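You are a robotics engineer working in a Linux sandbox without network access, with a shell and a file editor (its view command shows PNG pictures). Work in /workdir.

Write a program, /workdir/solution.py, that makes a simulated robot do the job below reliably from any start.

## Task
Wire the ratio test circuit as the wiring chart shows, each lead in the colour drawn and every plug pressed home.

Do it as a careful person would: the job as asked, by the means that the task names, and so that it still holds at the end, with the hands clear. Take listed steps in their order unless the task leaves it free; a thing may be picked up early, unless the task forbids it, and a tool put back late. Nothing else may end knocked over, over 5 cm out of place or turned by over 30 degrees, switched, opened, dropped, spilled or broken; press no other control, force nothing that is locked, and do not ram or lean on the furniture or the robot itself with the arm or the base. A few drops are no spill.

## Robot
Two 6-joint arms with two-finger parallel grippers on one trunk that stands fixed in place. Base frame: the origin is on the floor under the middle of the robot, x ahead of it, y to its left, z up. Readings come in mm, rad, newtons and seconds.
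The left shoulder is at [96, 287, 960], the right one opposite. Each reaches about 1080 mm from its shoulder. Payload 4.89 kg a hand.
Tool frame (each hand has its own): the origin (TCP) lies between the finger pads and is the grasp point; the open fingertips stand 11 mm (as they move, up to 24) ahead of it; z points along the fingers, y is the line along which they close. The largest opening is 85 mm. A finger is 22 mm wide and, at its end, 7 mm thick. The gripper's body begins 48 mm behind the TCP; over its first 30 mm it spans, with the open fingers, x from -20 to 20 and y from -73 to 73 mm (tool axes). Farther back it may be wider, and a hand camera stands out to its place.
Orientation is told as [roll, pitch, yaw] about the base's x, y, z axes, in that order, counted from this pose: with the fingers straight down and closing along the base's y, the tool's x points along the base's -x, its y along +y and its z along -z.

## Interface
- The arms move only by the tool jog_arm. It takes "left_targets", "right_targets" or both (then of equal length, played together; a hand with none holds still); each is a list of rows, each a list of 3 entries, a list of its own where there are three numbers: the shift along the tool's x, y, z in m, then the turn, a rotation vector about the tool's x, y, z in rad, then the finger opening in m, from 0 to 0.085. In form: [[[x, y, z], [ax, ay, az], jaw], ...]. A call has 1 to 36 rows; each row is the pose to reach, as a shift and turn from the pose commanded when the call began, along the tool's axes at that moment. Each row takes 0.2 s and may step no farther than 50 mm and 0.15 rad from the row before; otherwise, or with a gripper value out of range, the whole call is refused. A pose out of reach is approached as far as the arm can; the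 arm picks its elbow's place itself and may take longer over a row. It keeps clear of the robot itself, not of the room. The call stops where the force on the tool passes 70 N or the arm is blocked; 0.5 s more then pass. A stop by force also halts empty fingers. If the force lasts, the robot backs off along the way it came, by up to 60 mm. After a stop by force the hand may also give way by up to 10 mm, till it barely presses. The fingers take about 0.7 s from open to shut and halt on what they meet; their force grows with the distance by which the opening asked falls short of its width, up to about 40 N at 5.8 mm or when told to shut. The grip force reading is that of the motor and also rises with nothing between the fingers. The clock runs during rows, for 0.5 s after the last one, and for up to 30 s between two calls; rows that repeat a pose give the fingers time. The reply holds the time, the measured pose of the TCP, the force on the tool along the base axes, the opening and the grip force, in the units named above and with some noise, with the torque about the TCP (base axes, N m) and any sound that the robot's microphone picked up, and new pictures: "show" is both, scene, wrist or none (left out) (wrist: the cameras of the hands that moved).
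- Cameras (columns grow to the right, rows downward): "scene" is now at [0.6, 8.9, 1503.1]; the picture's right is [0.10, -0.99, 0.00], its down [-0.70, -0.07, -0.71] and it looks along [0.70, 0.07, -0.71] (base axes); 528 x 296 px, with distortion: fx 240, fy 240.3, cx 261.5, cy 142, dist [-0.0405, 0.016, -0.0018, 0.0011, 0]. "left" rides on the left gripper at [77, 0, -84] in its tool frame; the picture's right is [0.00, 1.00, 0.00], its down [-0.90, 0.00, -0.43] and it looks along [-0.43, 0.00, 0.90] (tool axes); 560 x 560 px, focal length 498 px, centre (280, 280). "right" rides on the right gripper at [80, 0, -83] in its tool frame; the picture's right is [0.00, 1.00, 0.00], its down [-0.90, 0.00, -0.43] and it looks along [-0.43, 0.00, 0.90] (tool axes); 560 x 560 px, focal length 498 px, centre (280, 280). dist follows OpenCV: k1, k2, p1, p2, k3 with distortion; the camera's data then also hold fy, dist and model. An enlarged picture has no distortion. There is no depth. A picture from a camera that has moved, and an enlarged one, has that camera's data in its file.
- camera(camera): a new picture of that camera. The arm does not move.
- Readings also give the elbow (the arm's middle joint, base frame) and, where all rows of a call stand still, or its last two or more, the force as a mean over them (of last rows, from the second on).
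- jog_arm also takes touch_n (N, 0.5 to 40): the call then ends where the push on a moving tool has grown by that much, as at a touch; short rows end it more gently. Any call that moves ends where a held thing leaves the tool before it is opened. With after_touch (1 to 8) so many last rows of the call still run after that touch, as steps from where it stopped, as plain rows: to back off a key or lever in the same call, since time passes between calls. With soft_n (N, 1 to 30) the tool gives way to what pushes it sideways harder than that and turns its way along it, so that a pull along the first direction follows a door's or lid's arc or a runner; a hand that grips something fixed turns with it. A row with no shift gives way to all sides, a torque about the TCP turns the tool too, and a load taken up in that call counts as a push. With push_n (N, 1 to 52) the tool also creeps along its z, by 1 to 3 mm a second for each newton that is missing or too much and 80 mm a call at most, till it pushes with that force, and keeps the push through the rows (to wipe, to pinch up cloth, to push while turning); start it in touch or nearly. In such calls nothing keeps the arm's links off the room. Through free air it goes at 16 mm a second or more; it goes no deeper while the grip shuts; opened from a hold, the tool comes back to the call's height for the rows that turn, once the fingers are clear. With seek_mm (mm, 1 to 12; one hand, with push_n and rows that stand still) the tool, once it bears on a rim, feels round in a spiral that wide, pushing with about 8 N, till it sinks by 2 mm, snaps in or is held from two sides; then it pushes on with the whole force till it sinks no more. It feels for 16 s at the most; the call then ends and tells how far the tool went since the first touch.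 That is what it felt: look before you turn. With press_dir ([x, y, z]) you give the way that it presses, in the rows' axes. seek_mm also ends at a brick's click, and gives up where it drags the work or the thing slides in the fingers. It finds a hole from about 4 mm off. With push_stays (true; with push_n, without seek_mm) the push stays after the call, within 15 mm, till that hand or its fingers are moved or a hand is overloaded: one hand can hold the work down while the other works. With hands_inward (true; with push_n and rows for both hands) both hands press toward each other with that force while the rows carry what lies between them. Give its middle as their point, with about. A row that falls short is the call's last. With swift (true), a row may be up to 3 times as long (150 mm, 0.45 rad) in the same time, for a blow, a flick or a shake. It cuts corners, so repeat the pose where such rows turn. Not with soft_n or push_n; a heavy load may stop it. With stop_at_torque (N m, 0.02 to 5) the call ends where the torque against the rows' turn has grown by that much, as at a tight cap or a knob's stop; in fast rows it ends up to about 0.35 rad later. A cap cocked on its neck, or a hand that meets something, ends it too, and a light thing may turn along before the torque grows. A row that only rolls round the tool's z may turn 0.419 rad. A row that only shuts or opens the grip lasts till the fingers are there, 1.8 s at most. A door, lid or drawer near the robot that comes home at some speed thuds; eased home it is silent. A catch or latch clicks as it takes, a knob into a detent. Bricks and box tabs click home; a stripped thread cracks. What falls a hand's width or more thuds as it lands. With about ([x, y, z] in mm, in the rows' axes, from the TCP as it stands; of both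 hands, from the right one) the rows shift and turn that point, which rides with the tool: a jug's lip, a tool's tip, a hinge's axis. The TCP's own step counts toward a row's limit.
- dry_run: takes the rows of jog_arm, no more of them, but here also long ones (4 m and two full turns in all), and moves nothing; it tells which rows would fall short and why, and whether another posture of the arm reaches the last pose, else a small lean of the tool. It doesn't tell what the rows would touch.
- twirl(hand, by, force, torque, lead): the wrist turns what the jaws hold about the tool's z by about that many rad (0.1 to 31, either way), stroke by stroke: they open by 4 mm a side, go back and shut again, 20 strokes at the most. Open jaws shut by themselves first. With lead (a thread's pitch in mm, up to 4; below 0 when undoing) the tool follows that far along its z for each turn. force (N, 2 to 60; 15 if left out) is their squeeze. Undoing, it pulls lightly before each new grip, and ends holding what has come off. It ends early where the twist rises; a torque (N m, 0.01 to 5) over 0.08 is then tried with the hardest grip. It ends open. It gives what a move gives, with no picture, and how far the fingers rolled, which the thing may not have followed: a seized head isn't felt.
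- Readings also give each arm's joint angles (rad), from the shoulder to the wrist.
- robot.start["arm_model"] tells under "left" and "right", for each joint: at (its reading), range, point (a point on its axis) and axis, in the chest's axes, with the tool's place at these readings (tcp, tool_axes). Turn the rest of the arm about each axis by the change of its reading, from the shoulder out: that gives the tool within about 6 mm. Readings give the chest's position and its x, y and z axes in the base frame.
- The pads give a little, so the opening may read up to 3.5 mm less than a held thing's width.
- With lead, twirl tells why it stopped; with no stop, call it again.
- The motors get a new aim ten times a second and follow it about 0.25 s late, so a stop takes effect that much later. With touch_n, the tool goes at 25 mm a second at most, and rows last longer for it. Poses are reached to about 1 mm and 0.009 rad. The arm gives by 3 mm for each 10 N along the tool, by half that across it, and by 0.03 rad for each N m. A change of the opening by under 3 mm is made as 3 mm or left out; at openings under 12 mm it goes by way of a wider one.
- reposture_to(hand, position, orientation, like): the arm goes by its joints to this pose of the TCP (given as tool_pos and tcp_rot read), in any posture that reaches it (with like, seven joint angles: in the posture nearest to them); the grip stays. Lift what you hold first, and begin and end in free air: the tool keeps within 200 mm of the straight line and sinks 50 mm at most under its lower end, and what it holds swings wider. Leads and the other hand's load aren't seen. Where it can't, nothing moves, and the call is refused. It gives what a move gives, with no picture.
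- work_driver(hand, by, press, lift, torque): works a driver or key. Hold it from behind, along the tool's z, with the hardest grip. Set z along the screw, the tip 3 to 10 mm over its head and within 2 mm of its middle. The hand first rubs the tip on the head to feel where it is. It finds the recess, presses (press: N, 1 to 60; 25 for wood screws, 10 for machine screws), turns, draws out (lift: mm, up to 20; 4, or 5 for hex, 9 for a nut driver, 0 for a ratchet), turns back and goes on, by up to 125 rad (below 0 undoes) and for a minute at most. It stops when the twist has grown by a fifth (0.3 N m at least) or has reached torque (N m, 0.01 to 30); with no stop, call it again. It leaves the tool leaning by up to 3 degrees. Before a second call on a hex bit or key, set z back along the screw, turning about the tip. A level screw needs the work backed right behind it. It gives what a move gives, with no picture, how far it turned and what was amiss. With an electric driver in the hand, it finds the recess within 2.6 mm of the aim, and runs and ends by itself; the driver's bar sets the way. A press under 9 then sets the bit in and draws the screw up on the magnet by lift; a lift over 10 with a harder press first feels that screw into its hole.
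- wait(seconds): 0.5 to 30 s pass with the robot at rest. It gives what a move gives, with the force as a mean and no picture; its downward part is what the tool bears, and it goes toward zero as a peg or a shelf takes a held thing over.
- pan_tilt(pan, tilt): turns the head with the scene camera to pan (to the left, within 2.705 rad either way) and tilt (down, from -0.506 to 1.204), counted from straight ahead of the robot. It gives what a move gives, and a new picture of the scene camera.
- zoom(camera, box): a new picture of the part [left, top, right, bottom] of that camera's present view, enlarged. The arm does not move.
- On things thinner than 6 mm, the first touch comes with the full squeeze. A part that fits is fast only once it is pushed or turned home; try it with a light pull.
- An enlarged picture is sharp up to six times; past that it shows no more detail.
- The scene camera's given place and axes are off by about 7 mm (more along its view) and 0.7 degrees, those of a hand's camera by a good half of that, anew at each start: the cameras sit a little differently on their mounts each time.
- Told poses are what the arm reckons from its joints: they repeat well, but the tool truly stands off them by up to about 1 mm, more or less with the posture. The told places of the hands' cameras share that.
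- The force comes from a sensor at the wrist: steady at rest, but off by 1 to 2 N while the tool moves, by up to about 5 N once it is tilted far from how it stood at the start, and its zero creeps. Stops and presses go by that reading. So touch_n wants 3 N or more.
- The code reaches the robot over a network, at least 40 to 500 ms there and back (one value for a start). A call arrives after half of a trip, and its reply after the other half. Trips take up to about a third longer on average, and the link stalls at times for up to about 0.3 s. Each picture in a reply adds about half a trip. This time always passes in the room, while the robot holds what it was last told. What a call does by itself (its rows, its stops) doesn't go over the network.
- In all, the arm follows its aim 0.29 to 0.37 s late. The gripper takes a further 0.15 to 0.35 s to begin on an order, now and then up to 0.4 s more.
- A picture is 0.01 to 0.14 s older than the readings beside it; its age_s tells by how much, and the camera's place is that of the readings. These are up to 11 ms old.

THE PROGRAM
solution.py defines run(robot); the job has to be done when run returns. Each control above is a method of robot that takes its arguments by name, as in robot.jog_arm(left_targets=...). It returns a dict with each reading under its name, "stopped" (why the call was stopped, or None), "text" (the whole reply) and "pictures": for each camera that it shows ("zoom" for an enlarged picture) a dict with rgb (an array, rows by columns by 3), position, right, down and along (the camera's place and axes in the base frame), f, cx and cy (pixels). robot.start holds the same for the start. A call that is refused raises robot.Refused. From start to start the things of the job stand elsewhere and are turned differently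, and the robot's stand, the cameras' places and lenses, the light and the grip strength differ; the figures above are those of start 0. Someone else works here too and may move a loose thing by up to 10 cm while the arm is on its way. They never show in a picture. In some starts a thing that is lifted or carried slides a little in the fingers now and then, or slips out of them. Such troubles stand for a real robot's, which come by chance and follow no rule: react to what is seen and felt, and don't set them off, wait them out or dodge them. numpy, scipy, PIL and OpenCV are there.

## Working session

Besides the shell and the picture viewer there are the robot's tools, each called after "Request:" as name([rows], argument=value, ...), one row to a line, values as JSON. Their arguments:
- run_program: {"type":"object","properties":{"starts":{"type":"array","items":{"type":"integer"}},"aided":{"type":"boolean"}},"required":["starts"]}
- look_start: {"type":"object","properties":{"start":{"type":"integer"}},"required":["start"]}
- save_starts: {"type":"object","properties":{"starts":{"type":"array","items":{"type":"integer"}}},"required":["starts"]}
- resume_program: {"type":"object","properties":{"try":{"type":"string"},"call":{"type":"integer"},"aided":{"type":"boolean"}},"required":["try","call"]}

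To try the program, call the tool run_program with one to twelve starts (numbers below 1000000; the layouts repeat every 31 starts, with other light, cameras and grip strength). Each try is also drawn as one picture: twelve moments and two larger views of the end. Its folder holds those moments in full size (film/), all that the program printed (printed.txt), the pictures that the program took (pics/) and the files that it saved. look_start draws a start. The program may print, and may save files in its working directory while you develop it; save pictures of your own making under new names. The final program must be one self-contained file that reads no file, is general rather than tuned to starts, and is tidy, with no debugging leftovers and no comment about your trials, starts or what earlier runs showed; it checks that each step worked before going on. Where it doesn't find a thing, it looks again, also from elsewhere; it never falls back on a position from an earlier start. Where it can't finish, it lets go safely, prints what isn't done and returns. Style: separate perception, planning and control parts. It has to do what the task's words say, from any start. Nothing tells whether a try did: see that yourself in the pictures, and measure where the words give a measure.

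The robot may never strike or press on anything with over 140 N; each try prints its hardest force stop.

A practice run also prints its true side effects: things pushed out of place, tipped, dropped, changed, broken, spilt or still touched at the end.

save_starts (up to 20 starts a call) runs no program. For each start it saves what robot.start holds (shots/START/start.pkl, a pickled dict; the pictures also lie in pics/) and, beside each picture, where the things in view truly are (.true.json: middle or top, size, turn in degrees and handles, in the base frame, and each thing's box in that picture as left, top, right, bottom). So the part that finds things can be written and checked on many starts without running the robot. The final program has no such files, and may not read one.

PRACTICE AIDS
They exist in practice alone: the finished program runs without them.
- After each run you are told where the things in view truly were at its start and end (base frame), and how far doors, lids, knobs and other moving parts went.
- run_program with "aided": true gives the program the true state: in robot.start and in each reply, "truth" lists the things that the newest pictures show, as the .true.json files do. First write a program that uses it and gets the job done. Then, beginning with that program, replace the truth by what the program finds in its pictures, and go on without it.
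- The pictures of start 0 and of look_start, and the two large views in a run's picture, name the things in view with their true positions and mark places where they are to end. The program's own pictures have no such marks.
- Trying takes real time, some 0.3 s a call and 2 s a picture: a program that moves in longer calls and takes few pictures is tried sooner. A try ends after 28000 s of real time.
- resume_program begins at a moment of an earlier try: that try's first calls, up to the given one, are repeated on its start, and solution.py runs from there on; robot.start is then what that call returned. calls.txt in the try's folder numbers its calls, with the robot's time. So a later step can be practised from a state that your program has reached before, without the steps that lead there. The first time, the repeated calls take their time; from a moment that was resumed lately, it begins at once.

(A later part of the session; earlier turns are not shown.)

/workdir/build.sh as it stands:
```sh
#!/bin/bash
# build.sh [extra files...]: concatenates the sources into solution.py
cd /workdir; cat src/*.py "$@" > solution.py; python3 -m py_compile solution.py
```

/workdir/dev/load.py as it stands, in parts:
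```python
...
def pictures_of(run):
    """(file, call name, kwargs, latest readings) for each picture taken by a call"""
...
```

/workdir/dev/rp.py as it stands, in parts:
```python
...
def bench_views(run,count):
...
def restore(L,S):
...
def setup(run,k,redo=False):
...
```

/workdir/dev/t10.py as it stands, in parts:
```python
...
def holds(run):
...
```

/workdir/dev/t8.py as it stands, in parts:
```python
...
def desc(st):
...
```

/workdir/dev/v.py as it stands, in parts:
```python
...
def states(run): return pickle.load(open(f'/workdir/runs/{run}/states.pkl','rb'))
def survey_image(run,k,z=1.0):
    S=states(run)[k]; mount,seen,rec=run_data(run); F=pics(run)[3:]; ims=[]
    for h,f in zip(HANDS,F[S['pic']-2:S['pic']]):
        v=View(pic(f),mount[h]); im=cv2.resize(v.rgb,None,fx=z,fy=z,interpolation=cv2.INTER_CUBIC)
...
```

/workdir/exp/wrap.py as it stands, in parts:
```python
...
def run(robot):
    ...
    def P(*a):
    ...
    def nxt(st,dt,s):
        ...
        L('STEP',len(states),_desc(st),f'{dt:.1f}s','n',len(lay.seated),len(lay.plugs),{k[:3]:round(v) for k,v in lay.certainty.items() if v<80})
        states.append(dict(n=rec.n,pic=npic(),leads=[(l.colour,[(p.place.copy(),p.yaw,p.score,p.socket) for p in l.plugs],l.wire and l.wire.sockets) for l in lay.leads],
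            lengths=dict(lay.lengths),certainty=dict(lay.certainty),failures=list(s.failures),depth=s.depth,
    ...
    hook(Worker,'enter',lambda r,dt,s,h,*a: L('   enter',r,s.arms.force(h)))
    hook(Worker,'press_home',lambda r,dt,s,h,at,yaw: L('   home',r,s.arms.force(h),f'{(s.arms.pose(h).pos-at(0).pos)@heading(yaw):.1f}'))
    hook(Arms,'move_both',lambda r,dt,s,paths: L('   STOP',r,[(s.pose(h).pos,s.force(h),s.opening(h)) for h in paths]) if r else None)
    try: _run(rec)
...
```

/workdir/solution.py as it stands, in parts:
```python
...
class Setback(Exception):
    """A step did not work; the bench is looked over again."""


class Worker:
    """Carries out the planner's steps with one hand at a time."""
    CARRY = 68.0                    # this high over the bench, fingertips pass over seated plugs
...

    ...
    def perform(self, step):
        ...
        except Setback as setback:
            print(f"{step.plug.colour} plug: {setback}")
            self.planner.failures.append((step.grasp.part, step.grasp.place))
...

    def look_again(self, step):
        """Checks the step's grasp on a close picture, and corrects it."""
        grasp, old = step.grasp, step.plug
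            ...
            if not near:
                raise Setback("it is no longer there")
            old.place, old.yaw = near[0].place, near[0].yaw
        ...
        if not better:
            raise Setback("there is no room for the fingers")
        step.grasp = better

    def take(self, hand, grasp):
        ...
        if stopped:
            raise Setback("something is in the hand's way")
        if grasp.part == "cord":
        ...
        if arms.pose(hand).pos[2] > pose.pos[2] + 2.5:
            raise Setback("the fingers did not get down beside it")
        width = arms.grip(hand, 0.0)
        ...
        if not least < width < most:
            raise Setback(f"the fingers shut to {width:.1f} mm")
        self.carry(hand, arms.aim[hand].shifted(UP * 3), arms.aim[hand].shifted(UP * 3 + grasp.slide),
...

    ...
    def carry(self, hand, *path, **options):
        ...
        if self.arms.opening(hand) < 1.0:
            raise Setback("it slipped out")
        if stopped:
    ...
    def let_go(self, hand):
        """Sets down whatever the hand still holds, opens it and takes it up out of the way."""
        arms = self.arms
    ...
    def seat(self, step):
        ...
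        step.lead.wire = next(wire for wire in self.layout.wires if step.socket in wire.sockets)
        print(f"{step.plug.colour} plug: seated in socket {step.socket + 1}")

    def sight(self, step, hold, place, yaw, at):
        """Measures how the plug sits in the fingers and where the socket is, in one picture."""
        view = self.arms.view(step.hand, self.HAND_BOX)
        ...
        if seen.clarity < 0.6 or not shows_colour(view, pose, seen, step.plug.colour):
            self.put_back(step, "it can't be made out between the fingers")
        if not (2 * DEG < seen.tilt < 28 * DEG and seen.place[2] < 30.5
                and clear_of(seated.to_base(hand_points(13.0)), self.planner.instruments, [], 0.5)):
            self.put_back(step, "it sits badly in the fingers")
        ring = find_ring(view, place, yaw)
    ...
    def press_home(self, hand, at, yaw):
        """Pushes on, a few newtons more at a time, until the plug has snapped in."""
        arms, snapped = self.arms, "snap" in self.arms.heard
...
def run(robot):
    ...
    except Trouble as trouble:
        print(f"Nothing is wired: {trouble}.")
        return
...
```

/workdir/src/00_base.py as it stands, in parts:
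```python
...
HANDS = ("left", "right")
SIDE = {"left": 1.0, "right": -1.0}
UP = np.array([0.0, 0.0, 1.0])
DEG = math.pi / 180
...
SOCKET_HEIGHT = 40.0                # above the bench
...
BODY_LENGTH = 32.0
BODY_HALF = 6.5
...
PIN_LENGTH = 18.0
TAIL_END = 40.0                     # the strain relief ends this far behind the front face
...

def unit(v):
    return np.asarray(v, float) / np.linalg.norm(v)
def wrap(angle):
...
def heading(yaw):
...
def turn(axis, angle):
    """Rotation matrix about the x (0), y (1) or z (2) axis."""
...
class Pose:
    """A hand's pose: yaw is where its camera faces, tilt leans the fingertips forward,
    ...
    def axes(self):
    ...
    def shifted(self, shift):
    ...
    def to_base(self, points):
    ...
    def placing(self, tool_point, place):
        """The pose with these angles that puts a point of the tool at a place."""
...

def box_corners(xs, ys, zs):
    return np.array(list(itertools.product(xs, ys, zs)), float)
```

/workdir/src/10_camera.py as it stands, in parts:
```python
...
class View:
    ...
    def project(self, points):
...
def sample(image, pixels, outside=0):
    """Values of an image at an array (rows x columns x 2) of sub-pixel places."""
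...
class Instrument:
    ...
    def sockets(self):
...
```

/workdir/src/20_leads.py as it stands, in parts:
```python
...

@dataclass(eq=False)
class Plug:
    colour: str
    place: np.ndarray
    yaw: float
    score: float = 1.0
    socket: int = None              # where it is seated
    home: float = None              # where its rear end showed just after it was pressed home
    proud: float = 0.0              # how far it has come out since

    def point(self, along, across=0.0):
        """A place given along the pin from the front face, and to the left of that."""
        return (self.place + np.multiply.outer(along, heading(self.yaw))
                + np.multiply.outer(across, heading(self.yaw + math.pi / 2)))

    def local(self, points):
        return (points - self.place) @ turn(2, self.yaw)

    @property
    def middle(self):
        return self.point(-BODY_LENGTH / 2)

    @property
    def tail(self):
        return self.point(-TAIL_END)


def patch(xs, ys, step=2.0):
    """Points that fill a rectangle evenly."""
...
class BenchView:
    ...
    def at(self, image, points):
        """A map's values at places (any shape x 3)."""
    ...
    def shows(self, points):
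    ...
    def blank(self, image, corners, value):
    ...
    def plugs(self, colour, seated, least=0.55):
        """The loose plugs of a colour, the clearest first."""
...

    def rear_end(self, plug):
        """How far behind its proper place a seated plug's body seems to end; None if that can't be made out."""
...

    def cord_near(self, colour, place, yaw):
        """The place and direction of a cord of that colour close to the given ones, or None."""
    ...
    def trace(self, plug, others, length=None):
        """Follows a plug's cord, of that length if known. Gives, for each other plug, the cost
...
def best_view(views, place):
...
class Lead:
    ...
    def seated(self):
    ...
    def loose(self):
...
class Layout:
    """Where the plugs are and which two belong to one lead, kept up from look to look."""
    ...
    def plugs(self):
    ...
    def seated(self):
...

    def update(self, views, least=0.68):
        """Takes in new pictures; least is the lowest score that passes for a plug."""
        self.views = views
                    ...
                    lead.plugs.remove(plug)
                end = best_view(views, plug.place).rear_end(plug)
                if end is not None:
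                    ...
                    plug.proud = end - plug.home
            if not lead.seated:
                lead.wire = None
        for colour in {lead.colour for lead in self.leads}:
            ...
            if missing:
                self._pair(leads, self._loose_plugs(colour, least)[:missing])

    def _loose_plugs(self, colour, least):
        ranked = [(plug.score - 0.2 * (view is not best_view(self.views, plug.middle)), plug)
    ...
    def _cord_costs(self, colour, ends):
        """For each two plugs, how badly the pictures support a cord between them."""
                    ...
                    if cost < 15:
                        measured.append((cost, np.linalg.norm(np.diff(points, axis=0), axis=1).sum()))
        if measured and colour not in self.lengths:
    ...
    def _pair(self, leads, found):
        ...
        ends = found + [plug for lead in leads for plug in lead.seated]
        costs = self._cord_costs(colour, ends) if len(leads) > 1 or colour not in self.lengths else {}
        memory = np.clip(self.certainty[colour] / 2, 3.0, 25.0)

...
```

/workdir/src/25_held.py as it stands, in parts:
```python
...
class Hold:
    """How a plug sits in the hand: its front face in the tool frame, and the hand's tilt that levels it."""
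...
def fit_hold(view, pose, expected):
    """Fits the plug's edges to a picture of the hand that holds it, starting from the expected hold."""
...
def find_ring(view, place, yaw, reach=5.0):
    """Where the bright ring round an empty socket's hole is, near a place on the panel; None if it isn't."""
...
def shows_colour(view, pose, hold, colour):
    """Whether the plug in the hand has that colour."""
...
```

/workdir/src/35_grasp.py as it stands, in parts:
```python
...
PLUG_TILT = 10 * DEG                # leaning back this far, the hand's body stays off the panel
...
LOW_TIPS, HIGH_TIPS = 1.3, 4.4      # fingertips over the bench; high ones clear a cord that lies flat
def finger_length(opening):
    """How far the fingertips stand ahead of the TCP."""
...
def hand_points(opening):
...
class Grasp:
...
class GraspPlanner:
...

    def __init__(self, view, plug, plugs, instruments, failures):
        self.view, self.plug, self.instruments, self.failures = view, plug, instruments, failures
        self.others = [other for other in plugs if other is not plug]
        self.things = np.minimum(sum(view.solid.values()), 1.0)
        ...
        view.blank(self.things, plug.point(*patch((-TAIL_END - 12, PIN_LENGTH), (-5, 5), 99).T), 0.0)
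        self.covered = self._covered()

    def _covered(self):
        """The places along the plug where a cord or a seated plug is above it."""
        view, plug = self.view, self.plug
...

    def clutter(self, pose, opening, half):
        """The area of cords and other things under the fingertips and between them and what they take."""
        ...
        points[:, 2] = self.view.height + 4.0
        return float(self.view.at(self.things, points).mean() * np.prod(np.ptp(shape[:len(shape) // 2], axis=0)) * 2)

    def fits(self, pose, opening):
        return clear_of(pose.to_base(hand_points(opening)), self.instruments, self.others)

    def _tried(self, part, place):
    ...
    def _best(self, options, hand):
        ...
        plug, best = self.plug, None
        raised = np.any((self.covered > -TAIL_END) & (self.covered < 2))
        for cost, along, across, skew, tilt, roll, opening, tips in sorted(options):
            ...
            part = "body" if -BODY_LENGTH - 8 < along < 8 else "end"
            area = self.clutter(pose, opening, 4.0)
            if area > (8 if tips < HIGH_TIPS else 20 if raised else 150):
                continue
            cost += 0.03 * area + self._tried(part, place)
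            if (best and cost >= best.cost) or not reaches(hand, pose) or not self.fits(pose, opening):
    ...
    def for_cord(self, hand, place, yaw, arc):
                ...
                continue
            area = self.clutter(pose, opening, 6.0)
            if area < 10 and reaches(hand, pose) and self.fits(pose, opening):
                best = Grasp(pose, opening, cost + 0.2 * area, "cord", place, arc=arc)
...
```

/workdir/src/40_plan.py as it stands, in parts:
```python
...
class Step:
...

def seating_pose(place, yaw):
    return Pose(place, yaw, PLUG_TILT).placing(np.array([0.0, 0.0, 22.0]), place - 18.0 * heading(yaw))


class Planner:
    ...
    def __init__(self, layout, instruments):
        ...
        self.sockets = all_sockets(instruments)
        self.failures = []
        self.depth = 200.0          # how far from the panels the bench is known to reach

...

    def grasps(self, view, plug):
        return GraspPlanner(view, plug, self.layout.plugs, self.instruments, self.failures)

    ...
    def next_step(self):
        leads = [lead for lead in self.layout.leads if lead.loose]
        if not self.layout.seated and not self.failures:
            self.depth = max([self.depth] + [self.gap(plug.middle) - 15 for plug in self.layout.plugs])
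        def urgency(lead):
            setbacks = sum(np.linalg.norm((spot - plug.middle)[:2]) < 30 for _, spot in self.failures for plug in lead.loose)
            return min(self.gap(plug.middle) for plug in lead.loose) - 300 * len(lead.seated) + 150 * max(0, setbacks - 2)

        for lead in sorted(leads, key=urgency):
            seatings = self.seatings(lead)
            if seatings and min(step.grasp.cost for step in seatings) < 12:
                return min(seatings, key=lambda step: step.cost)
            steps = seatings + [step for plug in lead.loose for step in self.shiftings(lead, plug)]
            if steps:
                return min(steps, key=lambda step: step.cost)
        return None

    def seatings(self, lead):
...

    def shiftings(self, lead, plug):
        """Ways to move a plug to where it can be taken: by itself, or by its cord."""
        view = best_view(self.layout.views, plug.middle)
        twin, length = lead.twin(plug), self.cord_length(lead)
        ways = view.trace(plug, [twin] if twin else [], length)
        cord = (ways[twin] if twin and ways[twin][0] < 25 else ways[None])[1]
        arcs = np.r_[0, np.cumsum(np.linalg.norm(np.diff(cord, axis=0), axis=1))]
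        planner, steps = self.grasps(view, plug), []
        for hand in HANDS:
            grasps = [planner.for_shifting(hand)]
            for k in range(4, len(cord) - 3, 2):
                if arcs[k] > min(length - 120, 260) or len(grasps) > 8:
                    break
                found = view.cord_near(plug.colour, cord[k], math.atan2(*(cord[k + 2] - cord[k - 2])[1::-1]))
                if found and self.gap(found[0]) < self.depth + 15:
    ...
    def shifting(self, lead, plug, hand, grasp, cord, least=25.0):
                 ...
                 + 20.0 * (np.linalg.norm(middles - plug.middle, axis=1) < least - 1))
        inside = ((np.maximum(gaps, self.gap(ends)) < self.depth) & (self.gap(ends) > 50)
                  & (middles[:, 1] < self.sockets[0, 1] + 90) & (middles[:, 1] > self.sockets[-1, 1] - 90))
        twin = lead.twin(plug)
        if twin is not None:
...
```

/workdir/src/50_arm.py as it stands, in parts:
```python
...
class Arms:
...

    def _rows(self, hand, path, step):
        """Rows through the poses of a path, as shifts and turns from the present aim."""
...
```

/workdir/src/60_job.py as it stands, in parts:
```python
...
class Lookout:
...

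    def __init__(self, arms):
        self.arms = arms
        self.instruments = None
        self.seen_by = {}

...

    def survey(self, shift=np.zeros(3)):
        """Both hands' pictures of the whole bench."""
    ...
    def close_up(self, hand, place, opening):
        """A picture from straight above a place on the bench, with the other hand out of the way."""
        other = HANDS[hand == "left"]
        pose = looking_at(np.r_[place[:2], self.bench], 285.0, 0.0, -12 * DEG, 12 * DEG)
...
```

```bash
cd /workdir && python3 - <<'EOF'
p='src/20_leads.py'; s=open(p).read()
a=s.index("    def rear_end(self, plug):"); b=s.index("    def cord_near(self")
s=s[:a]+'''    def rear_picture(self, plug, out=0.0):
        """The rear half of a seated plug, supposing that it has come out by so much."""
        along, across = np.meshgrid(np.arange(-TAIL_END - 4, -18.0, 0.5), np.arange(-8, 8.1, 1.0))
        rgb = np.sqrt(sample(self.view.rgb, self.view.project(plug.point(along - out, across))) + 8.0)
        return rgb / rgb.mean()

    def come_out(self, plug):
        """How far a seated plug has moved out of its socket since its picture was taken."""
        outs = np.arange(0.0, 14.0, 0.5)
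        errors = [np.abs(self.rear_picture(plug, out) - plug.picture).mean() for out in outs]
        return float(outs[np.argmin(errors)]) if min(errors) < 0.75 * errors[0] else 0.0

'''+s[b:]
s=s.replace('''    home: float = None              # where its rear end showed just after it was pressed home
''','''    picture: np.ndarray = None      # how it looked just after it was pressed home
''')
a=s.index("                end = best_view(views, plug.place).rear_end(plug)"); b=s.index("            if not lead.seated:\n                lead.wire = None")
s=s[:a]+'''                elif usual:
                    view = best_view(views, plug.place)
                    plug.picture = view.rear_picture(plug) if plug.picture is None else plug.picture
                    plug.proud = view.come_out(plug)
'''+s[b:]
s=s.replace('''    def update(self, views, least=0.68):
        """Takes in new pictures; least is the lowest score that passes for a plug."""''','''    def update(self, views, usual=True, least=0.68):
        """Takes in new pictures, from the usual viewpoint or not; least is the lowest score that passes for a plug."""''')
open(p,'w').write(s)
EOF
cd dev && cat > t12.py <<'EOF'
from rp import *
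for run in sys.argv[1:]:
    SS=states(run); P=pictures_of(run); R={}; H={}
    for k,S in enumerate(SS+[dict(SS[-1],pic=len(P))]):
        L=Layout(W); restore(L,S); V=bench_views(run,P[S['pic']-2:S['pic']])
        for p in L.seated:
            v=best_view(V,p.place); H.setdefault(p.socket,[v.rear_picture(p,-d) for d in (0,2,6)]); r=[]
            for h in H[p.socket]: p.picture=h; r.append(v.come_out(p))
            R.setdefault((p.socket,p.colour),[]).append(r)
    print(run,[(k[0],np.min(R[k],0).tolist(),np.max(R[k],0).tolist()) for k in sorted(R) if np.abs(np.array(R[k])-(0,2,6)).max()>0.6])
EOF
time python3 t12.py 009_start0 009_start3
```

```text
009_start0 [(0, [0.0, 0.0, 0.0], [0.0, 0.0, 0.0]), (1, [0.0, 0.0, 0.0], [0.0, 0.0, 0.0]), (2, [0.0, 0.0, 0.0], [0.0, 0.0, 0.0]), (3, [0.0, 0.0, 0.0], [0.0, 0.0, 0.0]), (4, [0.0, 0.0, 0.0], [0.0, 0.0, 0.0]), (5, [0.0, 0.0, 0.0], [0.0, 0.0, 0.0]), (6, [0.0, 0.0, 0.0], [0.0, 0.0, 0.0]), (7, [0.0, 0.0, 0.0], [0.0, 0.0, 0.0]), (8, [0.0, 0.0, 0.0], [0.0, 0.0, 0.0]), (9, [0.0, 0.0, 0.0], [0.0, 0.0, 0.0]), (11, [0.0, 0.0, 0.0], [0.0, 0.0, 0.0]), (12, [0.0, 0.0, 0.0], [0.0, 0.0, 0.0]), (13, [0.0, 0.0, 0.0], [0.0, 0.0, 0.0]), (14, [0.0, 0.0, 0.0], [0.0, 0.0, 0.0]), (15, [0.0, 0.0, 0.0], [0.0, 0.0, 0.0])]
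009_start3 [(0, [0.0, 0.0, 0.0], [0.0, 0.0, 0.0]), (1, [0.0, 0.0, 0.0], [0.0, 0.0, 0.0]), (2, [0.0, 0.0, 0.0], [0.0, 0.0, 0.0]), (3, [0.0, 0.0, 0.0], [0.0, 0.0, 0.0]), (4, [0.0, 0.0, 0.0], [0.0, 0.0, 0.0]), (5, [0.0, 0.0, 0.0], [0.0, 0.0, 0.0]), (6, [0.0, 0.0, 0.0], [0.0, 0.0, 0.0]), (7, [0.0, 0.0, 0.0], [0.0, 0.0, 0.0]), (8, [0.0, 0.0, 0.0], [0.0, 0.0, 0.0]), (9, [0.0, 0.0, 0.0], [0.0, 0.0, 0.0]), (11, [0.0, 0.0, 0.0], [0.0, 0.0, 0.0]), (12, [0.0, 0.0, 0.0], [0.0, 0.0, 0.0]), (13, [0.0, 0.0, 0.0], [0.0, 0.0, 0.0]), (14, [0.0, 0.0, 0.0], [0.0, 0.0, 0.0]), (15, [0.0, 0.0, 0.0], [0.0, 0.0, 0.0])]
real	0m19.573s
user	0m19.018s
sys	0m0.736s
```

```bash
cd /workdir/dev && sed -i 's/v.rear_picture(p,-d)/v.rear_picture(p,d)/' t12.py && python3 t12.py 009_start0 009_start3
```

```text
009_start0 [(0, [0.0, 0.0, 5.0], [0.0, 2.0, 6.0]), (1, [0.0, 2.0, 5.5], [0.0, 3.0, 6.5]), (2, [0.0, 0.0, 5.5], [0.0, 2.5, 6.5]), (3, [0.0, 0.0, 6.0], [0.0, 2.0, 6.0]), (4, [0.0, 0.0, 5.5], [0.0, 2.0, 6.0]), (6, [0.0, 0.0, 6.0], [0.0, 2.5, 7.0]), (7, [0.0, 0.0, 5.5], [0.0, 2.5, 6.5]), (9, [0.0, 2.0, 6.0], [0.0, 3.0, 7.0]), (11, [0.0, 1.5, 6.0], [0.0, 3.0, 7.5]), (12, [0.0, 0.0, 5.5], [0.0, 3.0, 7.0]), (14, [0.0, 2.0, 6.0], [0.0, 3.5, 7.5])]
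009_start3 [(0, [0.0, 0.0, 5.5], [0.0, 2.0, 6.0]), (2, [0.0, 0.0, 6.0], [0.0, 2.5, 7.5]), (4, [0.0, 0.0, 5.5], [0.0, 2.0, 6.0]), (6, [0.0, 0.0, 5.5], [0.0, 3.0, 6.5]), (8, [0.0, 0.0, 0.0], [0.0, 2.5, 6.5]), (9, [0.0, 0.0, 5.5], [0.0, 2.5, 7.0]), (11, [0.0, 0.0, 5.5], [0.0, 2.0, 6.0]), (12, [0.0, 0.0, 6.0], [0.0, 3.0, 7.0]), (14, [0.0, 0.0, 5.0], [0.0, 2.5, 6.5])]
```

```bash
cd /workdir && cat > src/70_work.py <<'EOF'
# ======================================================================================
# Control: taking, moving and seating plugs, and the job as a whole
# ======================================================================================

class Setback(Exception):
    """A step did not work; the bench is looked over again."""


def rest_of(path, start, here):
    """The poses of a path that lie ahead of a hand that stopped on it."""
    gaps = []
    for a, b in zip([start] + path, path):
        way = b.pos - a.pos
        share = np.clip((here.pos - a.pos) @ way / max(way @ way, 1e-6), 0, 1)
        gaps.append(np.linalg.norm(a.pos + share * way - here.pos))
    return path[int(np.argmin(gaps)):]


class Worker:
    """Carries out the planner's steps with one hand at a time."""
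    CARRY = 68.0                    # this high over the bench, fingertips pass over seated plugs
    CLEAR = 175.0                   # this high, the TCP may move anywhere
    STANDOFF = 20.0                 # of the pin from the panel, for the last look
    MOST_PULL = 8.0
    MOST_PUSH = 50.0
    HAND_BOX = (145, 275, 415, 545)

    def __init__(self, arms, lookout, layout, planner):
        self.arms, self.lookout, self.layout, self.planner = arms, lookout, layout, planner

    def at_height(self, pose, height):
        return pose.shifted(UP * (self.lookout.bench + height - pose.pos[2]))

    def perform(self, step):
        try:
            if step.plug.socket is not None:
                self.press_again(step)
            else:
                self.look_again(step)
                self.take(step.hand, step.grasp)
                if step.socket is None:
                    self.shift(step)
                else:
                    self.seat(step)
        except Setback as setback:
            print(f"{step.plug.colour} plug: {setback}")
            self.planner.failures.append((step.grasp.part, step.grasp.place))
        self.let_go(step.hand)

    def look_again(self, step):
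        """Checks the step's grasp on a close picture, and corrects it."""
        grasp, old = step.grasp, step.plug
        view = self.lookout.close_up(step.hand, grasp.place, grasp.opening)
        if grasp.part == "cord":
            found = view.cord_near(old.colour, grasp.place, grasp.pose.yaw)
            better = found and self.planner.grasps(view, old).for_cord(step.hand, *found, grasp.arc)
        else:
            near = [plug for plug in view.plugs(old.colour, self.layout.seated)
                    if np.linalg.norm(plug.middle - old.middle) < 9]
            if not near:
                raise Setback("it is no longer there")
            old.place, old.yaw = near[0].place, near[0].yaw
            planner = self.planner.grasps(view, old)
            better = (planner.for_shifting if step.socket is None else planner.for_seating)(step.hand)
        if not better:
            raise Setback("there is no room for the fingers")
        step.grasp = better

    def close_on(self, hand, grasp):
        """Comes down from above, gently at the end, and shuts the fingers."""
        arms, pose = self.arms, grasp.pose
        away = np.array([-10.0, 0.0, 0.0]) * (self.planner.gap(pose.pos) < 80)
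        stopped = arms.move(hand, self.at_height(pose.shifted(away), self.CLEAR), pose.shifted(away + UP * 50),
                            jaw=grasp.opening, hold=1)
        stopped = stopped or arms.move(hand, pose.shifted(UP * 18), step=12, touch_n=6, hold=1)
        if stopped:
            raise Setback("something is in the hand's way")
        if grasp.part == "cord":
            arms.move(hand, pose.shifted(UP * 5), pose.shifted(UP * -2.5), step=2.5, touch_n=3, loaded=True)
            arms.move(hand, arms.pose(hand).shifted(UP * 0.4), hold=1, loaded=True)
        else:
            arms.move(hand, pose, step=4, touch_n=5, hold=1, loaded=True)
        if arms.pose(hand).pos[2] > pose.pos[2] + 2.5:
            raise Setback("the fingers did not get down beside it")
        width = arms.grip(hand, 0.0)
        least, most = {"body": (11.5, 15.2), "end": (1.5, 15.2), "cord": (1.2, 5.5)}[grasp.part]
        if not least < width < most:
            arms.grip(hand, grasp.opening)
            raise Setback(f"the fingers shut to {width:.1f} mm")

    def take(self, hand, grasp):
        self.close_on(hand, grasp)
        pose = self.arms.aim[hand]
        self.carry(hand, pose.shifted(UP * 3), pose.shifted(UP * 3 + grasp.slide),
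                   pose.shifted(UP * 18 + grasp.slide), self.lifted(pose.shifted(grasp.slide)))

    def lifted(self, pose):
        """At the carrying height, and far enough from the panels to turn."""
        pose = self.at_height(pose, self.CARRY + finger_length(13.0))
        return pose.shifted((-max(0.0, 70 - self.planner.gap(pose.pos)), 0, 0))

    def carry(self, hand, *path, hold=0):
        """Moves what the hand holds, gently enough to notice a cord that catches; one may come free again."""
        arms, path = self.arms, list(path)
        for _ in range(3):
            start = arms.aim[hand]
            stopped = arms.move(hand, *path, step=14.0, touch_n=self.MOST_PULL, hold=hold)
            if not arms.holds(hand):
                raise Setback("it slipped out")
            if not stopped:
                return
            path = rest_of(path, start, arms.aim[hand])
        raise Setback("it is caught on something")

    def shift(self, step):
        end = moved_pose(step.grasp, step.shift, step.twist)
        self.carry(step.hand, self.at_height(end, self.CARRY + finger_length(13.0)), end.shifted(UP * 18))
        self.arms.move(step.hand, end.shifted(UP * 1.5), step=4, touch_n=4)
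        self.arms.grip(step.hand, self.arms.opening(step.hand) + 7.0)

    def put_back(self, step):
        """Lays the plug that was meant for a socket down on a free place."""
        hand, pose = step.hand, self.arms.aim[step.hand]
        low = pose_over(pose.pos, pose.yaw, pose.tilt, 0.0, 13.0, self.lookout.bench + HIGH_TIPS)
        held = Grasp(low, 20.0, 0.0, "body", np.r_[pose.pos[:2], self.lookout.bench + BODY_HALF])
        step.plug.place, step.plug.yaw = held.place + 18.0 * heading(pose.yaw), pose.yaw
        spot = self.planner.shifting(step.lead, step.plug, hand, held, step.plug.point(np.array([0.0, -TAIL_END])))
        if spot is not None:
            self.carry(hand, self.lifted(pose))
            self.shift(spot)

    def let_go(self, hand):
        """Sets down whatever the hand still holds, opens it and takes it up out of the way."""
        arms = self.arms
        if arms.holds(hand):
            pose = arms.pose(hand)
            low = pose_over(pose.pos, pose.yaw, pose.tilt, pose.roll, 13.0, self.lookout.bench + HIGH_TIPS)
            if pose.pos[2] > low.pos[2] + 6:
                arms.move(hand, pose.shifted(UP * (low.pos[2] - pose.pos[2])), step=5, touch_n=4)
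        if arms.jaw[hand] == 0.0:
            arms.grip(hand, max(arms.opening(hand) + 7.0, 12.0))
        pose = arms.aim[hand]
        away = np.array([-1.0, 0.0, 0.0]) * (self.planner.gap(pose.pos) < 80)
        if pose.pos[2] < self.lookout.bench + self.CLEAR:
            arms.move(hand, pose.shifted(UP * 20 + 2 * away), self.at_height(pose.shifted(25 * away), self.CLEAR), step=25)

    def seat(self, step):
        hold = Hold((step.plug.place - step.grasp.pose.pos) @ step.grasp.pose.axes * (1, 0, 1), PLUG_TILT)
        aim = Insertion(*self.lookout.socket(step.hand, step.socket), hold)
        over = UP * (self.CARRY + BODY_HALF - SOCKET_HEIGHT)
        try:
            self.carry(step.hand, aim.pose(-45).shifted(over), aim.pose(-self.STANDOFF).shifted(over),
                       aim.pose(-self.STANDOFF), hold=2)
            self.insert(step, aim)
        except Setback:
            if self.arms.holds(step.hand):
                self.put_back(step)
            raise
        self.release_seated(step.hand)
        step.plug.place, step.plug.yaw, step.plug.socket = self.planner.sockets[step.socket], aim.yaw, step.socket
        step.lead.wire = next(wire for wire in self.layout.wires if step.socket in wire.sockets)
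        print(f"{step.plug.colour} plug: seated in socket {step.socket + 1}")

    def insert(self, step, aim):
        """Sights the pin on the socket, enters it and presses the plug home; tries again on a miss."""
        arms, hand = self.arms, step.hand
        for attempt in range(4):
            self.sight(step, aim)
            rest_force = arms.force(hand)
            if self.enter(hand, aim, feel=attempt >= 2) and self.press_home(hand, aim, rest_force):
                return
            arms.move(hand, aim.pose(-self.STANDOFF), step=4, hold=2)
            if not arms.holds(hand):
                raise Setback("it slipped out")
        raise Setback("it did not go into its socket")

    def sight(self, step, aim):
        """Measures how the plug sits in the fingers and where the socket is, in one picture."""
        view = self.arms.view(step.hand, self.HAND_BOX)
        pose = self.arms.pose(step.hand)
        aim.hold = hold = fit_hold(view, pose, aim.hold)
        if hold.clarity < 0.53 or not shows_colour(view, pose, hold, step.plug.colour):
            raise Setback("it can't be made out between the fingers")
        if not (2 * DEG < hold.tilt < 28 * DEG and hold.place[2] < 30.5
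                and clear_of(aim.pose(PIN_LENGTH).to_base(hand_points(13.0)), self.planner.instruments, [], 0.5)):
            raise Setback("it sits badly in the fingers")
        ring = find_ring(view, aim.place, aim.yaw)
        if ring is not None:
            aim.place = ring

    def enter(self, hand, aim, feel):
        """Brings the pin into the socket's mouth, by sight or else by feel; tells whether it went in."""
        arms = self.arms
        if arms.move(hand, aim.pose(-3), step=5, hold=2, touch_n=self.MOST_PULL):
            return False
        if feel:
            arms.move(hand, aim.pose(0), step=1.5, loaded=True)
            arms.move(hand, arms.aim[hand], hold=5, push_n=12, seek_mm=4,
                      press_dir=(heading(aim.yaw) @ arms.aim[hand].axes).tolist())
        else:
            arms.move(hand, aim.pose(5), step=2, hold=2, loaded=True)
        return aim.depth(arms.pose(hand)) > 2.2

    def press_home(self, hand, aim, rest_force):
        """Pushes on, a few newtons more at a time, until the plug has snapped in."""
        arms, snapped = self.arms, "snap" in self.arms.heard
        start, way = arms.aim[hand], heading(aim.yaw)
        for depth in np.arange(PIN_LENGTH + 2, PIN_LENGTH + 22, 2.0):
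            stopped = arms.move(hand, start.shifted((depth - aim.depth(start)) * way), step=2.5, hold=2, loaded=True)
            snapped = snapped or "snap" in arms.heard
            push = (rest_force - arms.force(hand)) @ way
            if stopped or push > self.MOST_PUSH or (snapped and push > 14):
                break
        return snapped

    def release_seated(self, hand):
        """Takes the push off before the fingers open."""
        self.arms.move(hand, self.arms.pose(hand), step=4, hold=1)
        self.arms.grip(hand, 23.0)

    def press_again(self, step):
        """Presses a plug home that has come part way out of its socket."""
        hand, plug, other = step.hand, step.plug, other_hand(step.hand)
        aim = Insertion(*self.lookout.socket(hand, plug.socket))
        step.grasp.pose = aim.pose(PIN_LENGTH - plug.proud)
        self.arms.move_both({hand: [self.at_height(step.grasp.pose, 2 * self.CLEAR)], other: [parked(other)]})
        self.close_on(hand, step.grasp)
        self.press_home(hand, aim, self.arms.force(hand))
        self.release_seated(hand)
        plug.picture, plug.proud = None, 0.0
        print(f"{plug.colour} plug: pressed home again in socket {plug.socket + 1}")


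def wire_up(lookout, layout, planner, worker):
    """Looks over the bench and does one step, again and again, till all is wired or nothing helps."""
    elsewhere = itertools.cycle(Lookout.VIEWPOINTS)
    for _ in range(80):
        views = lookout.survey()
        layout.update(views)
        if layout.wired:
            return
        if not layout.all_found or planner.boldness:
            layout.update(views + lookout.survey(next(elsewhere)), doubtful=planner.boldness > 1)
        step = planner.next_step()
        if step:
            worker.perform(step)
        elif planner.boldness > len(Lookout.VIEWPOINTS):
            return
        planner.boldness = 0 if step else planner.boldness + 1


def run(robot):
    arms = Arms(robot)
    lookout = Lookout(arms)
    try:
        lookout.find_instruments()
        layout = Layout(lookout.read_chart())
        lookout.calibrate()
    except (Trouble, robot.Refused) as trouble:
        print(f"Nothing is wired: {trouble}.")
        return
    planner = Planner(layout, lookout.instruments)
    worker = Worker(arms, lookout, layout, planner)
    try:
        wire_up(lookout, layout, planner, worker)
    except robot.Refused as refusal:
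        print(f"A move was refused: {refusal}")
    for hand in HANDS:
        worker.let_go(hand)
    arms.move_both({hand: [parked(hand)] for hand in HANDS})
    home = [plug.socket for plug in layout.seated if not plug.proud]
    for wire in layout.wires:
        for socket in wire.sockets:
            if socket not in home:
                print(f"Not done: socket {socket + 1} from the left has no {wire.colour} plug pressed home.")
EOF
python3 - <<'EOF'
def sub(p,*pairs):
    s=open(p).read()
    for a,b in pairs:
        assert s.count(a)==1,(p,a,s.count(a))
        s=s.replace(a,b)
    open(p,'w').write(s)
sub('src/00_base.py',('''def unit(v):''','''def other_hand(hand):
    return HANDS[1 - HANDS.index(hand)]


def unit(v):'''),('''def box_corners(''','''def arc_lengths(line):
    return np.r_[0, np.cumsum(np.linalg.norm(np.diff(line, axis=0), axis=1))]


def box_corners('''))
sub('src/50_arm.py',('''    def _rows(self''','''    def holds(self, hand):
        return self.jaw[hand] == 0.0 and self.opening(hand) > 1.0

    def _rows(self'''))
sub('src/60_job.py',('other = HANDS[hand == "left"]','other = other_hand(hand)'),
 ('def survey(self, shift=np.zeros(3)):','def survey(self, shift=(0, 0, 0)):'),
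 ('''
    def __init__(self, arms):
        self.arms = arms
        self.instruments = None''','''    VIEWPOINTS = ((-70, 60, 0), (50, -60, -60), (-40, -110, 0), (30, 110, -60))

    def __init__(self, arms):
        self.arms = arms
        self.instruments = None'''))
sub('src/20_leads.py',
 ('''    def update(self, views, usual=True, least=0.68):
        """Takes in new pictures, from the usual viewpoint or not; least is the lowest score that passes for a plug."""''',
  '''    @property
    def all_found(self):
        return len(self.plugs) == 2 * len(self.wires)

    @property
    def wired(self):
        return sum(not plug.proud for plug in self.seated) == 2 * len(self.wires)

    def update(self, views, doubtful=False):
        """Takes in new pictures, the first two from the usual viewpoints; doubtful lets poorer matches pass for plugs."""'''),
 ('''                elif usual:
                    view = best_view(views, plug.place)''','''                else:
                    view = best_view(views[:2], plug.place)'''),
 ('self._loose_plugs(colour, least)[:missing]','self._loose_plugs(colour, 0.56 if doubtful else 0.68)[:missing]'),
 ('measured.append((cost, np.linalg.norm(np.diff(points, axis=0), axis=1).sum()))','measured.append((cost, arc_lengths(points)[-1]))'),
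 ('outs = np.arange(0.0, 14.0, 0.5)','outs = np.r_[0.0, np.arange(2.0, 14.0, 0.5)]'),
 ('''    def _loose_plugs(self''','''    def lost_plug(self, lead, length):
        """A guess at a lead's unseen plug, straight on from where its cord is last seen, and the cord from there."""
        known = lead.plugs[0]
        ways = [view.trace(known, [], length)[None] for view in self.views if view.shows(known.tail)]
        seen = min(ways, key=lambda way: way[0], default=(0, []))[1]
        if len(seen) < 10:
            return None
        onward = unit(seen[-1] - seen[-4])
        cord = np.vstack([seen, seen[-1] + np.outer(np.arange(5, length, 5), onward)])
        cord = cord[arc_lengths(cord) <= length][::-1]
        return Plug(lead.colour, cord[0] + TAIL_END * onward, math.atan2(onward[1], onward[0]), 0.0), cord

    def _loose_plugs(self'''),
 ('''        costs = self._cord_costs(colour, ends) if len(leads) > 1 or colour not in self.lengths else {}
''','''        if colour not in self.lengths:
            self._cord_costs(colour, ends)
        costs = self._cord_costs(colour, ends) if len(leads) > 1 else {}
'''))
sub('src/35_grasp.py',
 ('''    def __init__(self, view, plug, plugs, instruments, failures):
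        self.view, self.plug, self.instruments, self.failures = view, plug, instruments, failures
''','''    def __init__(self, view, plug, plugs, instruments, failures, boldness):
        self.view, self.plug, self.instruments, self.failures = view, plug, instruments, failures
        self.leeway = 1.0 + 2.0 * boldness ** 2
'''),
 ('''        self.covered = self._covered()
''','''        self.covered = self._covered() if boldness < 3 else np.zeros(0)
        # A cord only gets down to the bench some way behind its plug.
        behind = np.zeros_like(self.things)
        for other in self.others:
            if other.socket is None and np.linalg.norm(other.middle - plug.middle) < 120:
                view.blank(behind, other.point(*patch((-TAIL_END - 30, -BODY_LENGTH), (-7, 7), 99).T), 1.0)
        self.raised = behind * self.things
'''),
 ('def clutter(self, pose, opening, half):','def clutter(self, things, pose, opening, half):'),
 ('self.view.at(self.things, points).mean() * np.prod','self.view.at(things, points).mean() * np.prod'),
 ('''        raised = np.any((self.covered > -TAIL_END) & (self.covered < 2))''','''        crossed = np.any((self.covered > -TAIL_END) & (self.covered < 2))'''),
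 ('''            area = self.clutter(pose, opening, 4.0)
            if area > (8 if tips < HIGH_TIPS else 20 if raised else 150):
                continue
''','''            area = self.clutter(self.things, pose, opening, 4.0)
            if (area > self.leeway * (8 if tips < HIGH_TIPS else 20 if crossed else 150)
                    or self.clutter(self.raised, pose, opening, 4.0) > self.leeway * 12):
                continue
'''),
 ('''            area = self.clutter(pose, opening, 6.0)
            if area < 10 and''','''            area = self.clutter(self.things, pose, opening, 6.0)
            if area < self.leeway * 10 and'''))
sub('src/40_plan.py',
 ('''def seating_pose(place, yaw):
    return Pose(place, yaw, PLUG_TILT).placing(np.array([0.0, 0.0, 22.0]), place - 18.0 * heading(yaw))
''','''@dataclass
class Insertion:
    """A socket, the way into it and the hold on the plug that is to go in."""
    place: np.ndarray
    yaw: float
    hold: Hold = field(default_factory=lambda: Hold(np.array([-17.7, 0.0, 23.6]), PLUG_TILT))

    def pose(self, depth):
        """The hand's pose that has the pin this deep in the socket."""
        tip = self.hold.place + PIN_LENGTH * Pose(self.place, 0.0, self.hold.tilt).axes[0]
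        pose = Pose(self.place, self.yaw, max(self.hold.tilt, PLUG_TILT - 3 * DEG))
        return pose.placing(tip, self.place + depth * heading(self.yaw))

    def depth(self, pose):
        return (pose.pos - self.pose(0.0).pos) @ heading(self.yaw)


def seating_pose(place, yaw):
    """The hand's pose that holds a plug with its front face at a place in the usual way."""
    return Insertion(place, yaw).pose(PIN_LENGTH)
'''),
 ('''        self.failures = []
''','''        self.failures = []          # the parts and places of grasps that did not work
        self.boldness = 0           # grows while no step is found: ever more may then lie under the fingers
'''),
 ('self.instruments, self.failures)','self.instruments, self.failures, self.boldness)'),
 ('''    def grasps(self, view''','''    def astray(self, points):
        """How far places lie outside the part of the bench where things are set down."""
        y = points[..., 1]
        return np.max([0 * y, self.gap(points) - self.depth, y - self.sockets[0, 1] - 90, self.sockets[-1, 1] - 90 - y], 0)

    def setbacks(self, plugs):
        return sum(np.linalg.norm((spot - plug.middle)[:2]) < 30 for _, spot in self.failures for plug in plugs)

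    def grasps(self, view'''),
 ('''        leads = [lead for lead in self.layout.leads if lead.loose]
''','''        leads = [lead for lead in self.layout.leads if lead.plugs and len(lead.seated) < 2]
'''),
 ('''            setbacks = sum(np.linalg.norm((spot - plug.middle)[:2]) < 30 for _, spot in self.failures for plug in lead.loose)
            return min(self.gap(plug.middle) for plug in lead.loose) - 300 * len(lead.seated) + 150 * max(0, setbacks - 2)

        for lead in sorted(leads, key=urgency):
            seatings = self.seatings(lead)
            if seatings and min(step.grasp.cost for step in seatings) < 12:
                return min(seatings, key=lambda step: step.cost)
            steps = seatings + [step for plug in lead.loose for step in self.shiftings(lead, plug)]
            if steps:
                return min(steps, key=lambda step: step.cost)
        return None
''','''            nearest = min((self.gap(plug.middle) for plug in lead.loose), default=self.depth)
            return nearest - 300 * len(lead.seated) + 150 * max(0, self.setbacks(lead.loose) - 2)

        for lead in self.layout.leads:
            for plug in lead.seated:
                if plug.proud and self.setbacks([plug]) < 4:
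                    grasp = Grasp(seating_pose(plug.place, plug.yaw), 23.0, 0.0, "body", plug.middle)
                    hand = max(self.hands_for(plug.socket), key=lambda hand: SIDE[hand] * plug.place[1])
                    return Step(lead, plug, hand, grasp, 0.0, plug.socket)
        for lead in sorted(leads, key=urgency):
            steps = self.seatings(lead)
            if min((step.grasp.cost for step in steps), default=math.inf) >= 12:
                steps += [step for plug in lead.loose for step in self.shiftings(lead, plug, self.cord_of(lead, plug))]
            if not steps and len(lead.plugs) == 1:
                guess = self.layout.lost_plug(lead, self.cord_length(lead))
                steps = self.shiftings(lead, *guess) if guess else []
            if steps:
                return min(steps, key=lambda step: step.cost)
        return None
'''),
 ('''    def shiftings(self, lead, plug):
        """Ways to move a plug to where it can be taken: by itself, or by its cord."""
        view = best_view(self.layout.views, plug.middle)
        twin, length = lead.twin(plug), self.cord_length(lead)
        ways = view.trace(plug, [twin] if twin else [], length)
        cord = (ways[twin] if twin and ways[twin][0] < 25 else ways[None])[1]
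        arcs = np.r_[0, np.cumsum(np.linalg.norm(np.diff(cord, axis=0), axis=1))]
        planner, steps = self.grasps(view, plug), []
        for hand in HANDS:
            grasps = [planner.for_shifting(hand)]
            for k in range(4, len(cord) - 3, 2):
                if arcs[k] > min(length - 120, 260) or len(grasps) > 8:
                    break
''','''    def cord_of(self, lead, plug):
        twin = lead.twin(plug)
        ways = best_view(self.layout.views, plug.middle).trace(plug, [twin] if twin else [], self.cord_length(lead))
        return (ways[twin] if twin and ways[twin][0] < 25 else ways[None])[1]

    def shiftings(self, lead, plug, cord):
        """Ways to move a plug to where it can be taken: by itself, or by its cord."""
        view, arcs = best_view(self.layout.views, plug.middle), arc_lengths(cord)
        planner, steps = self.grasps(view, plug), []
        for hand in HANDS:
            grasps = [planner.for_shifting(hand) if plug in lead.plugs else None]
            for k in range(4, len(cord) - 3, 2):
                if arcs[k] > self.cord_length(lead) - 120 or len(grasps) > 8:
                    break
'''),
 ('''        inside = ((np.maximum(gaps, self.gap(ends)) < self.depth) & (self.gap(ends) > 50)
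                  & (middles[:, 1] < self.sockets[0, 1] + 90) & (middles[:, 1] > self.sockets[-1, 1] - 90))
''','''        costs += 0.1 * self.astray(middles)
        inside = ((self.gap(ends) < self.depth) & (self.gap(ends) > 50)
                  & (self.astray(middles) <= max(0.0, self.astray(plug.middle) - 50)))
'''))
sub('exp/wrap.py',("lambda r,dt,s,h,at,yaw: L('   home',r,s.arms.force(h),f'{(s.arms.pose(h).pos-at(0).pos)@heading(yaw):.1f}')","lambda r,dt,s,h,aim,f: L('   home',r,s.arms.force(h),f'{aim.depth(s.arms.pose(h)):.1f}')"),
 ("L('   STOP',r,[","L('   STOP',r.replace('the force on the tool changed by as much as was asked','touch').split(';')[0],["),
 ("states.append(dict(n=rec.n,","states.append(dict(nv=len(lay.views),n=rec.n,"))
sub('dev/rp.py',("P[S['pic']-2:S['pic']]","P[S['pic']-S.get('nv',2):S['pic']]"))
sub('dev/v.py',("F[S['pic']-2:S['pic']]","F[S['pic']-S.get('nv',2):S['pic']]"))
EOF
./build.sh exp/rec.py exp/wrap.py && cd dev && cat > t13.py <<'EOF'
from rp import *
import time
run=sys.argv[1]
for k in map(int,sys.argv[2:]):
    t=time.time(); L,Pn,P=setup(run,k,True); t1=time.time()
    print(k,desc(Pn.next_step()),f'{t1-t:.1f} {time.time()-t1:.1f}',{k:round(v) for k,v in L.certainty.items()})
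EOF
python3 t13.py 009_start0 0 8 9 11 14 18 20; cat > t14.py <<'EOF'
from rp import *
L,Pn,P=setup('009_start0',17)
lead=[l for l in L.leads if l.colour=='green'][0]; q=lead.loose[0]; print(q.middle,q.yaw); lead.plugs.remove(q)
g=L.lost_plug(lead,560); print(g[0].middle,g[0].yaw); print(desc(Pn.next_step()))
L.seated[3].proud=4.0; print(desc(Pn.next_step()))
EOF
python3 t14.py
```

```text
0 red@[814. 342.] left shift [-28. -48.] tw 0 cost 14.5 [cord c1.6 x-69 arc30 o16 t4 r0 y-61 z24 sl0] 3.2 1.7 {'red': 128, 'yellow': 132, 'green': 90, 'blue': 131, 'black': 90}
8 yellow@[816. 189.] left shift [-100.   57.] tw 0 cost 16.6 [cord c1.4 x-129 arc90 o16 t4 r0 y42 z24 sl0] 2.8 0.9 {'red': 90, 'yellow': 90, 'green': 90, 'blue': 90, 'black': 90}
9 yellow@[762. 136.] left sock 11 cost 0.0 [body c0.0 x-18 arc0 o24 t10 r0 y-24 z26 sl0] 4.3 0.0 {'red': 90, 'yellow': 90, 'green': 90, 'blue': 90, 'black': 90}
11 blue@[696. 344.] left shift [-39.  10.] tw 0 cost 13.4 [cord c1.8 x-71 arc30 o16 t4 r0 y75 z24 sl0] 2.0 1.8 {'red': 90, 'yellow': 90, 'green': 90, 'blue': 90, 'black': 90}
14 red@[ 698. -134.] right shift [28. 48.] tw 0 cost 17.1 [cord c3.6 x-70 arc30 o12 t4 r0 y86 z25 sl0] 1.1 2.3 {'red': 90, 'yellow': 90, 'green': 90, 'blue': 90, 'black': 90}
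18 red@[ 676. -262.] right sock 13 cost 7.7 [body c4.7 x-24 arc0 o24 t10 r0 y88 z26 sl0] 1.3 0.4 {'red': 90, 'yellow': 90, 'green': 90, 'blue': 90, 'black': 90}
20 red@[ 817. -176.] right shift [-92.  92.] tw 0 cost 15.2 [cord c1.1 x-78 arc40 o16 t4 r0 y5 z24 sl0] 1.6 2.0 {'red': 90, 'yellow': 90, 'green': 90, 'blue': 90, 'black': 90}
[703.56 -33.08 746.09] 0.5235987755982987
[684.73 -42.84 742.59] 0.44844862484499487
green@[685. -43.] right shift [-18.  18.] tw 0 cost 11.6 [cord c0.5 x-58 arc20 o16 t4 r0 y-3 z24 sl0]
blue@[849. 389.] left sock 2 cost 0.0 [body c0.0 x-16 arc0 o23 t10 r0 y0 z60 sl0]
```

```bash
cd /workdir && cat > dev/ed.py <<'EOF'
def sub(p,*pairs):
    p='/workdir/'+p; s=open(p).read()
    for a,b in pairs:
        assert s.count(a)==1,(p,a,s.count(a))
        s=s.replace(a,b)
    open(p,'w').write(s)
def between(p,a,b):
    s=open('/workdir/'+p).read(); i=s.index(a); return s[i:s.index(b,i)]
EOF
cd dev && python3 - <<'EOF'
from ed import *
p='src/35_grasp.py'
sub(p,(between(p,"        # A cord only gets down","\n    def _covered"),
'''        # Neighbours, with as much of their cords as is still off the bench.
        self.near = np.vstack([np.zeros((0, 3))] + [other.point(np.arange(-TAIL_END - 25, PIN_LENGTH, 2.0))
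                                                    for other in self.others if other.socket is None and boldness < 2])
'''),
('def clutter(self, things, pose, opening, half):','def clutter(self, pose, opening, half):'),
('self.view.at(things, points).mean() * np.prod','self.view.at(self.things, points).mean() * np.prod'),
('''            area = self.clutter(self.things, pose, opening, 4.0)
            if (area > self.leeway * (8 if tips < HIGH_TIPS else 20 if crossed else 150)
                    or self.clutter(self.raised, pose, opening, 4.0) > self.leeway * 12):
''','''            area = self.clutter(pose, opening, 4.0)
            if area > self.leeway * (8 if tips < HIGH_TIPS else 20 if crossed else 150):
'''),
('self.clutter(self.things, pose, opening, 6.0)','self.clutter(pose, opening, 6.0)'),
('''        return clear_of(pose.to_base(hand_points(opening)), self.instruments, self.others)
''','''        x, y, _ = np.abs((self.near - pose.pos) @ pose.axes).T
        return (not np.any((x < 11.5) & (y < opening / 2 + 7))
                and clear_of(pose.to_base(hand_points(opening)), self.instruments, self.others))
'''))
EOF
python3 t13.py 009_start0 0 5 14 18 20 && cd .. && ./build.sh exp/rec.py exp/wrap.py
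```

```text
0 red@[814. 342.] left shift [-28. -48.] tw 0 cost 14.5 [cord c1.6 x-69 arc30 o16 t4 r0 y-61 z24 sl0] 3.2 1.6 {'red': 128, 'yellow': 132, 'green': 90, 'blue': 131, 'black': 90}
5 yellow@[ 807. -104.] right sock 14 cost 2.7 [body c2.7 x-21 arc0 o20 t10 r-6 y70 z28 sl0] 2.9 0.0 {'red': 90, 'yellow': 132, 'green': 90, 'blue': 90, 'black': 90}
14 red@[ 698. -134.] right shift [28. 48.] tw 0 cost 17.1 [cord c3.6 x-70 arc30 o12 t4 r0 y86 z25 sl0] 1.2 2.0 {'red': 90, 'yellow': 90, 'green': 90, 'blue': 90, 'black': 90}
18 red@[ 667. -229.] right shift [-39.  10.] tw 0 cost 11.1 [body c2.1 x-2 arc0 o22 t0 r0 y90 z25 sl0] 1.2 1.2 {'red': 90, 'yellow': 90, 'green': 90, 'blue': 90, 'black': 90}
20 red@[ 817. -176.] right shift [-92.  92.] tw 0 cost 15.2 [cord c1.1 x-78 arc40 o16 t4 r0 y5 z24 sl0] 1.7 1.8 {'red': 90, 'yellow': 90, 'green': 90, 'blue': 90, 'black': 90}
```

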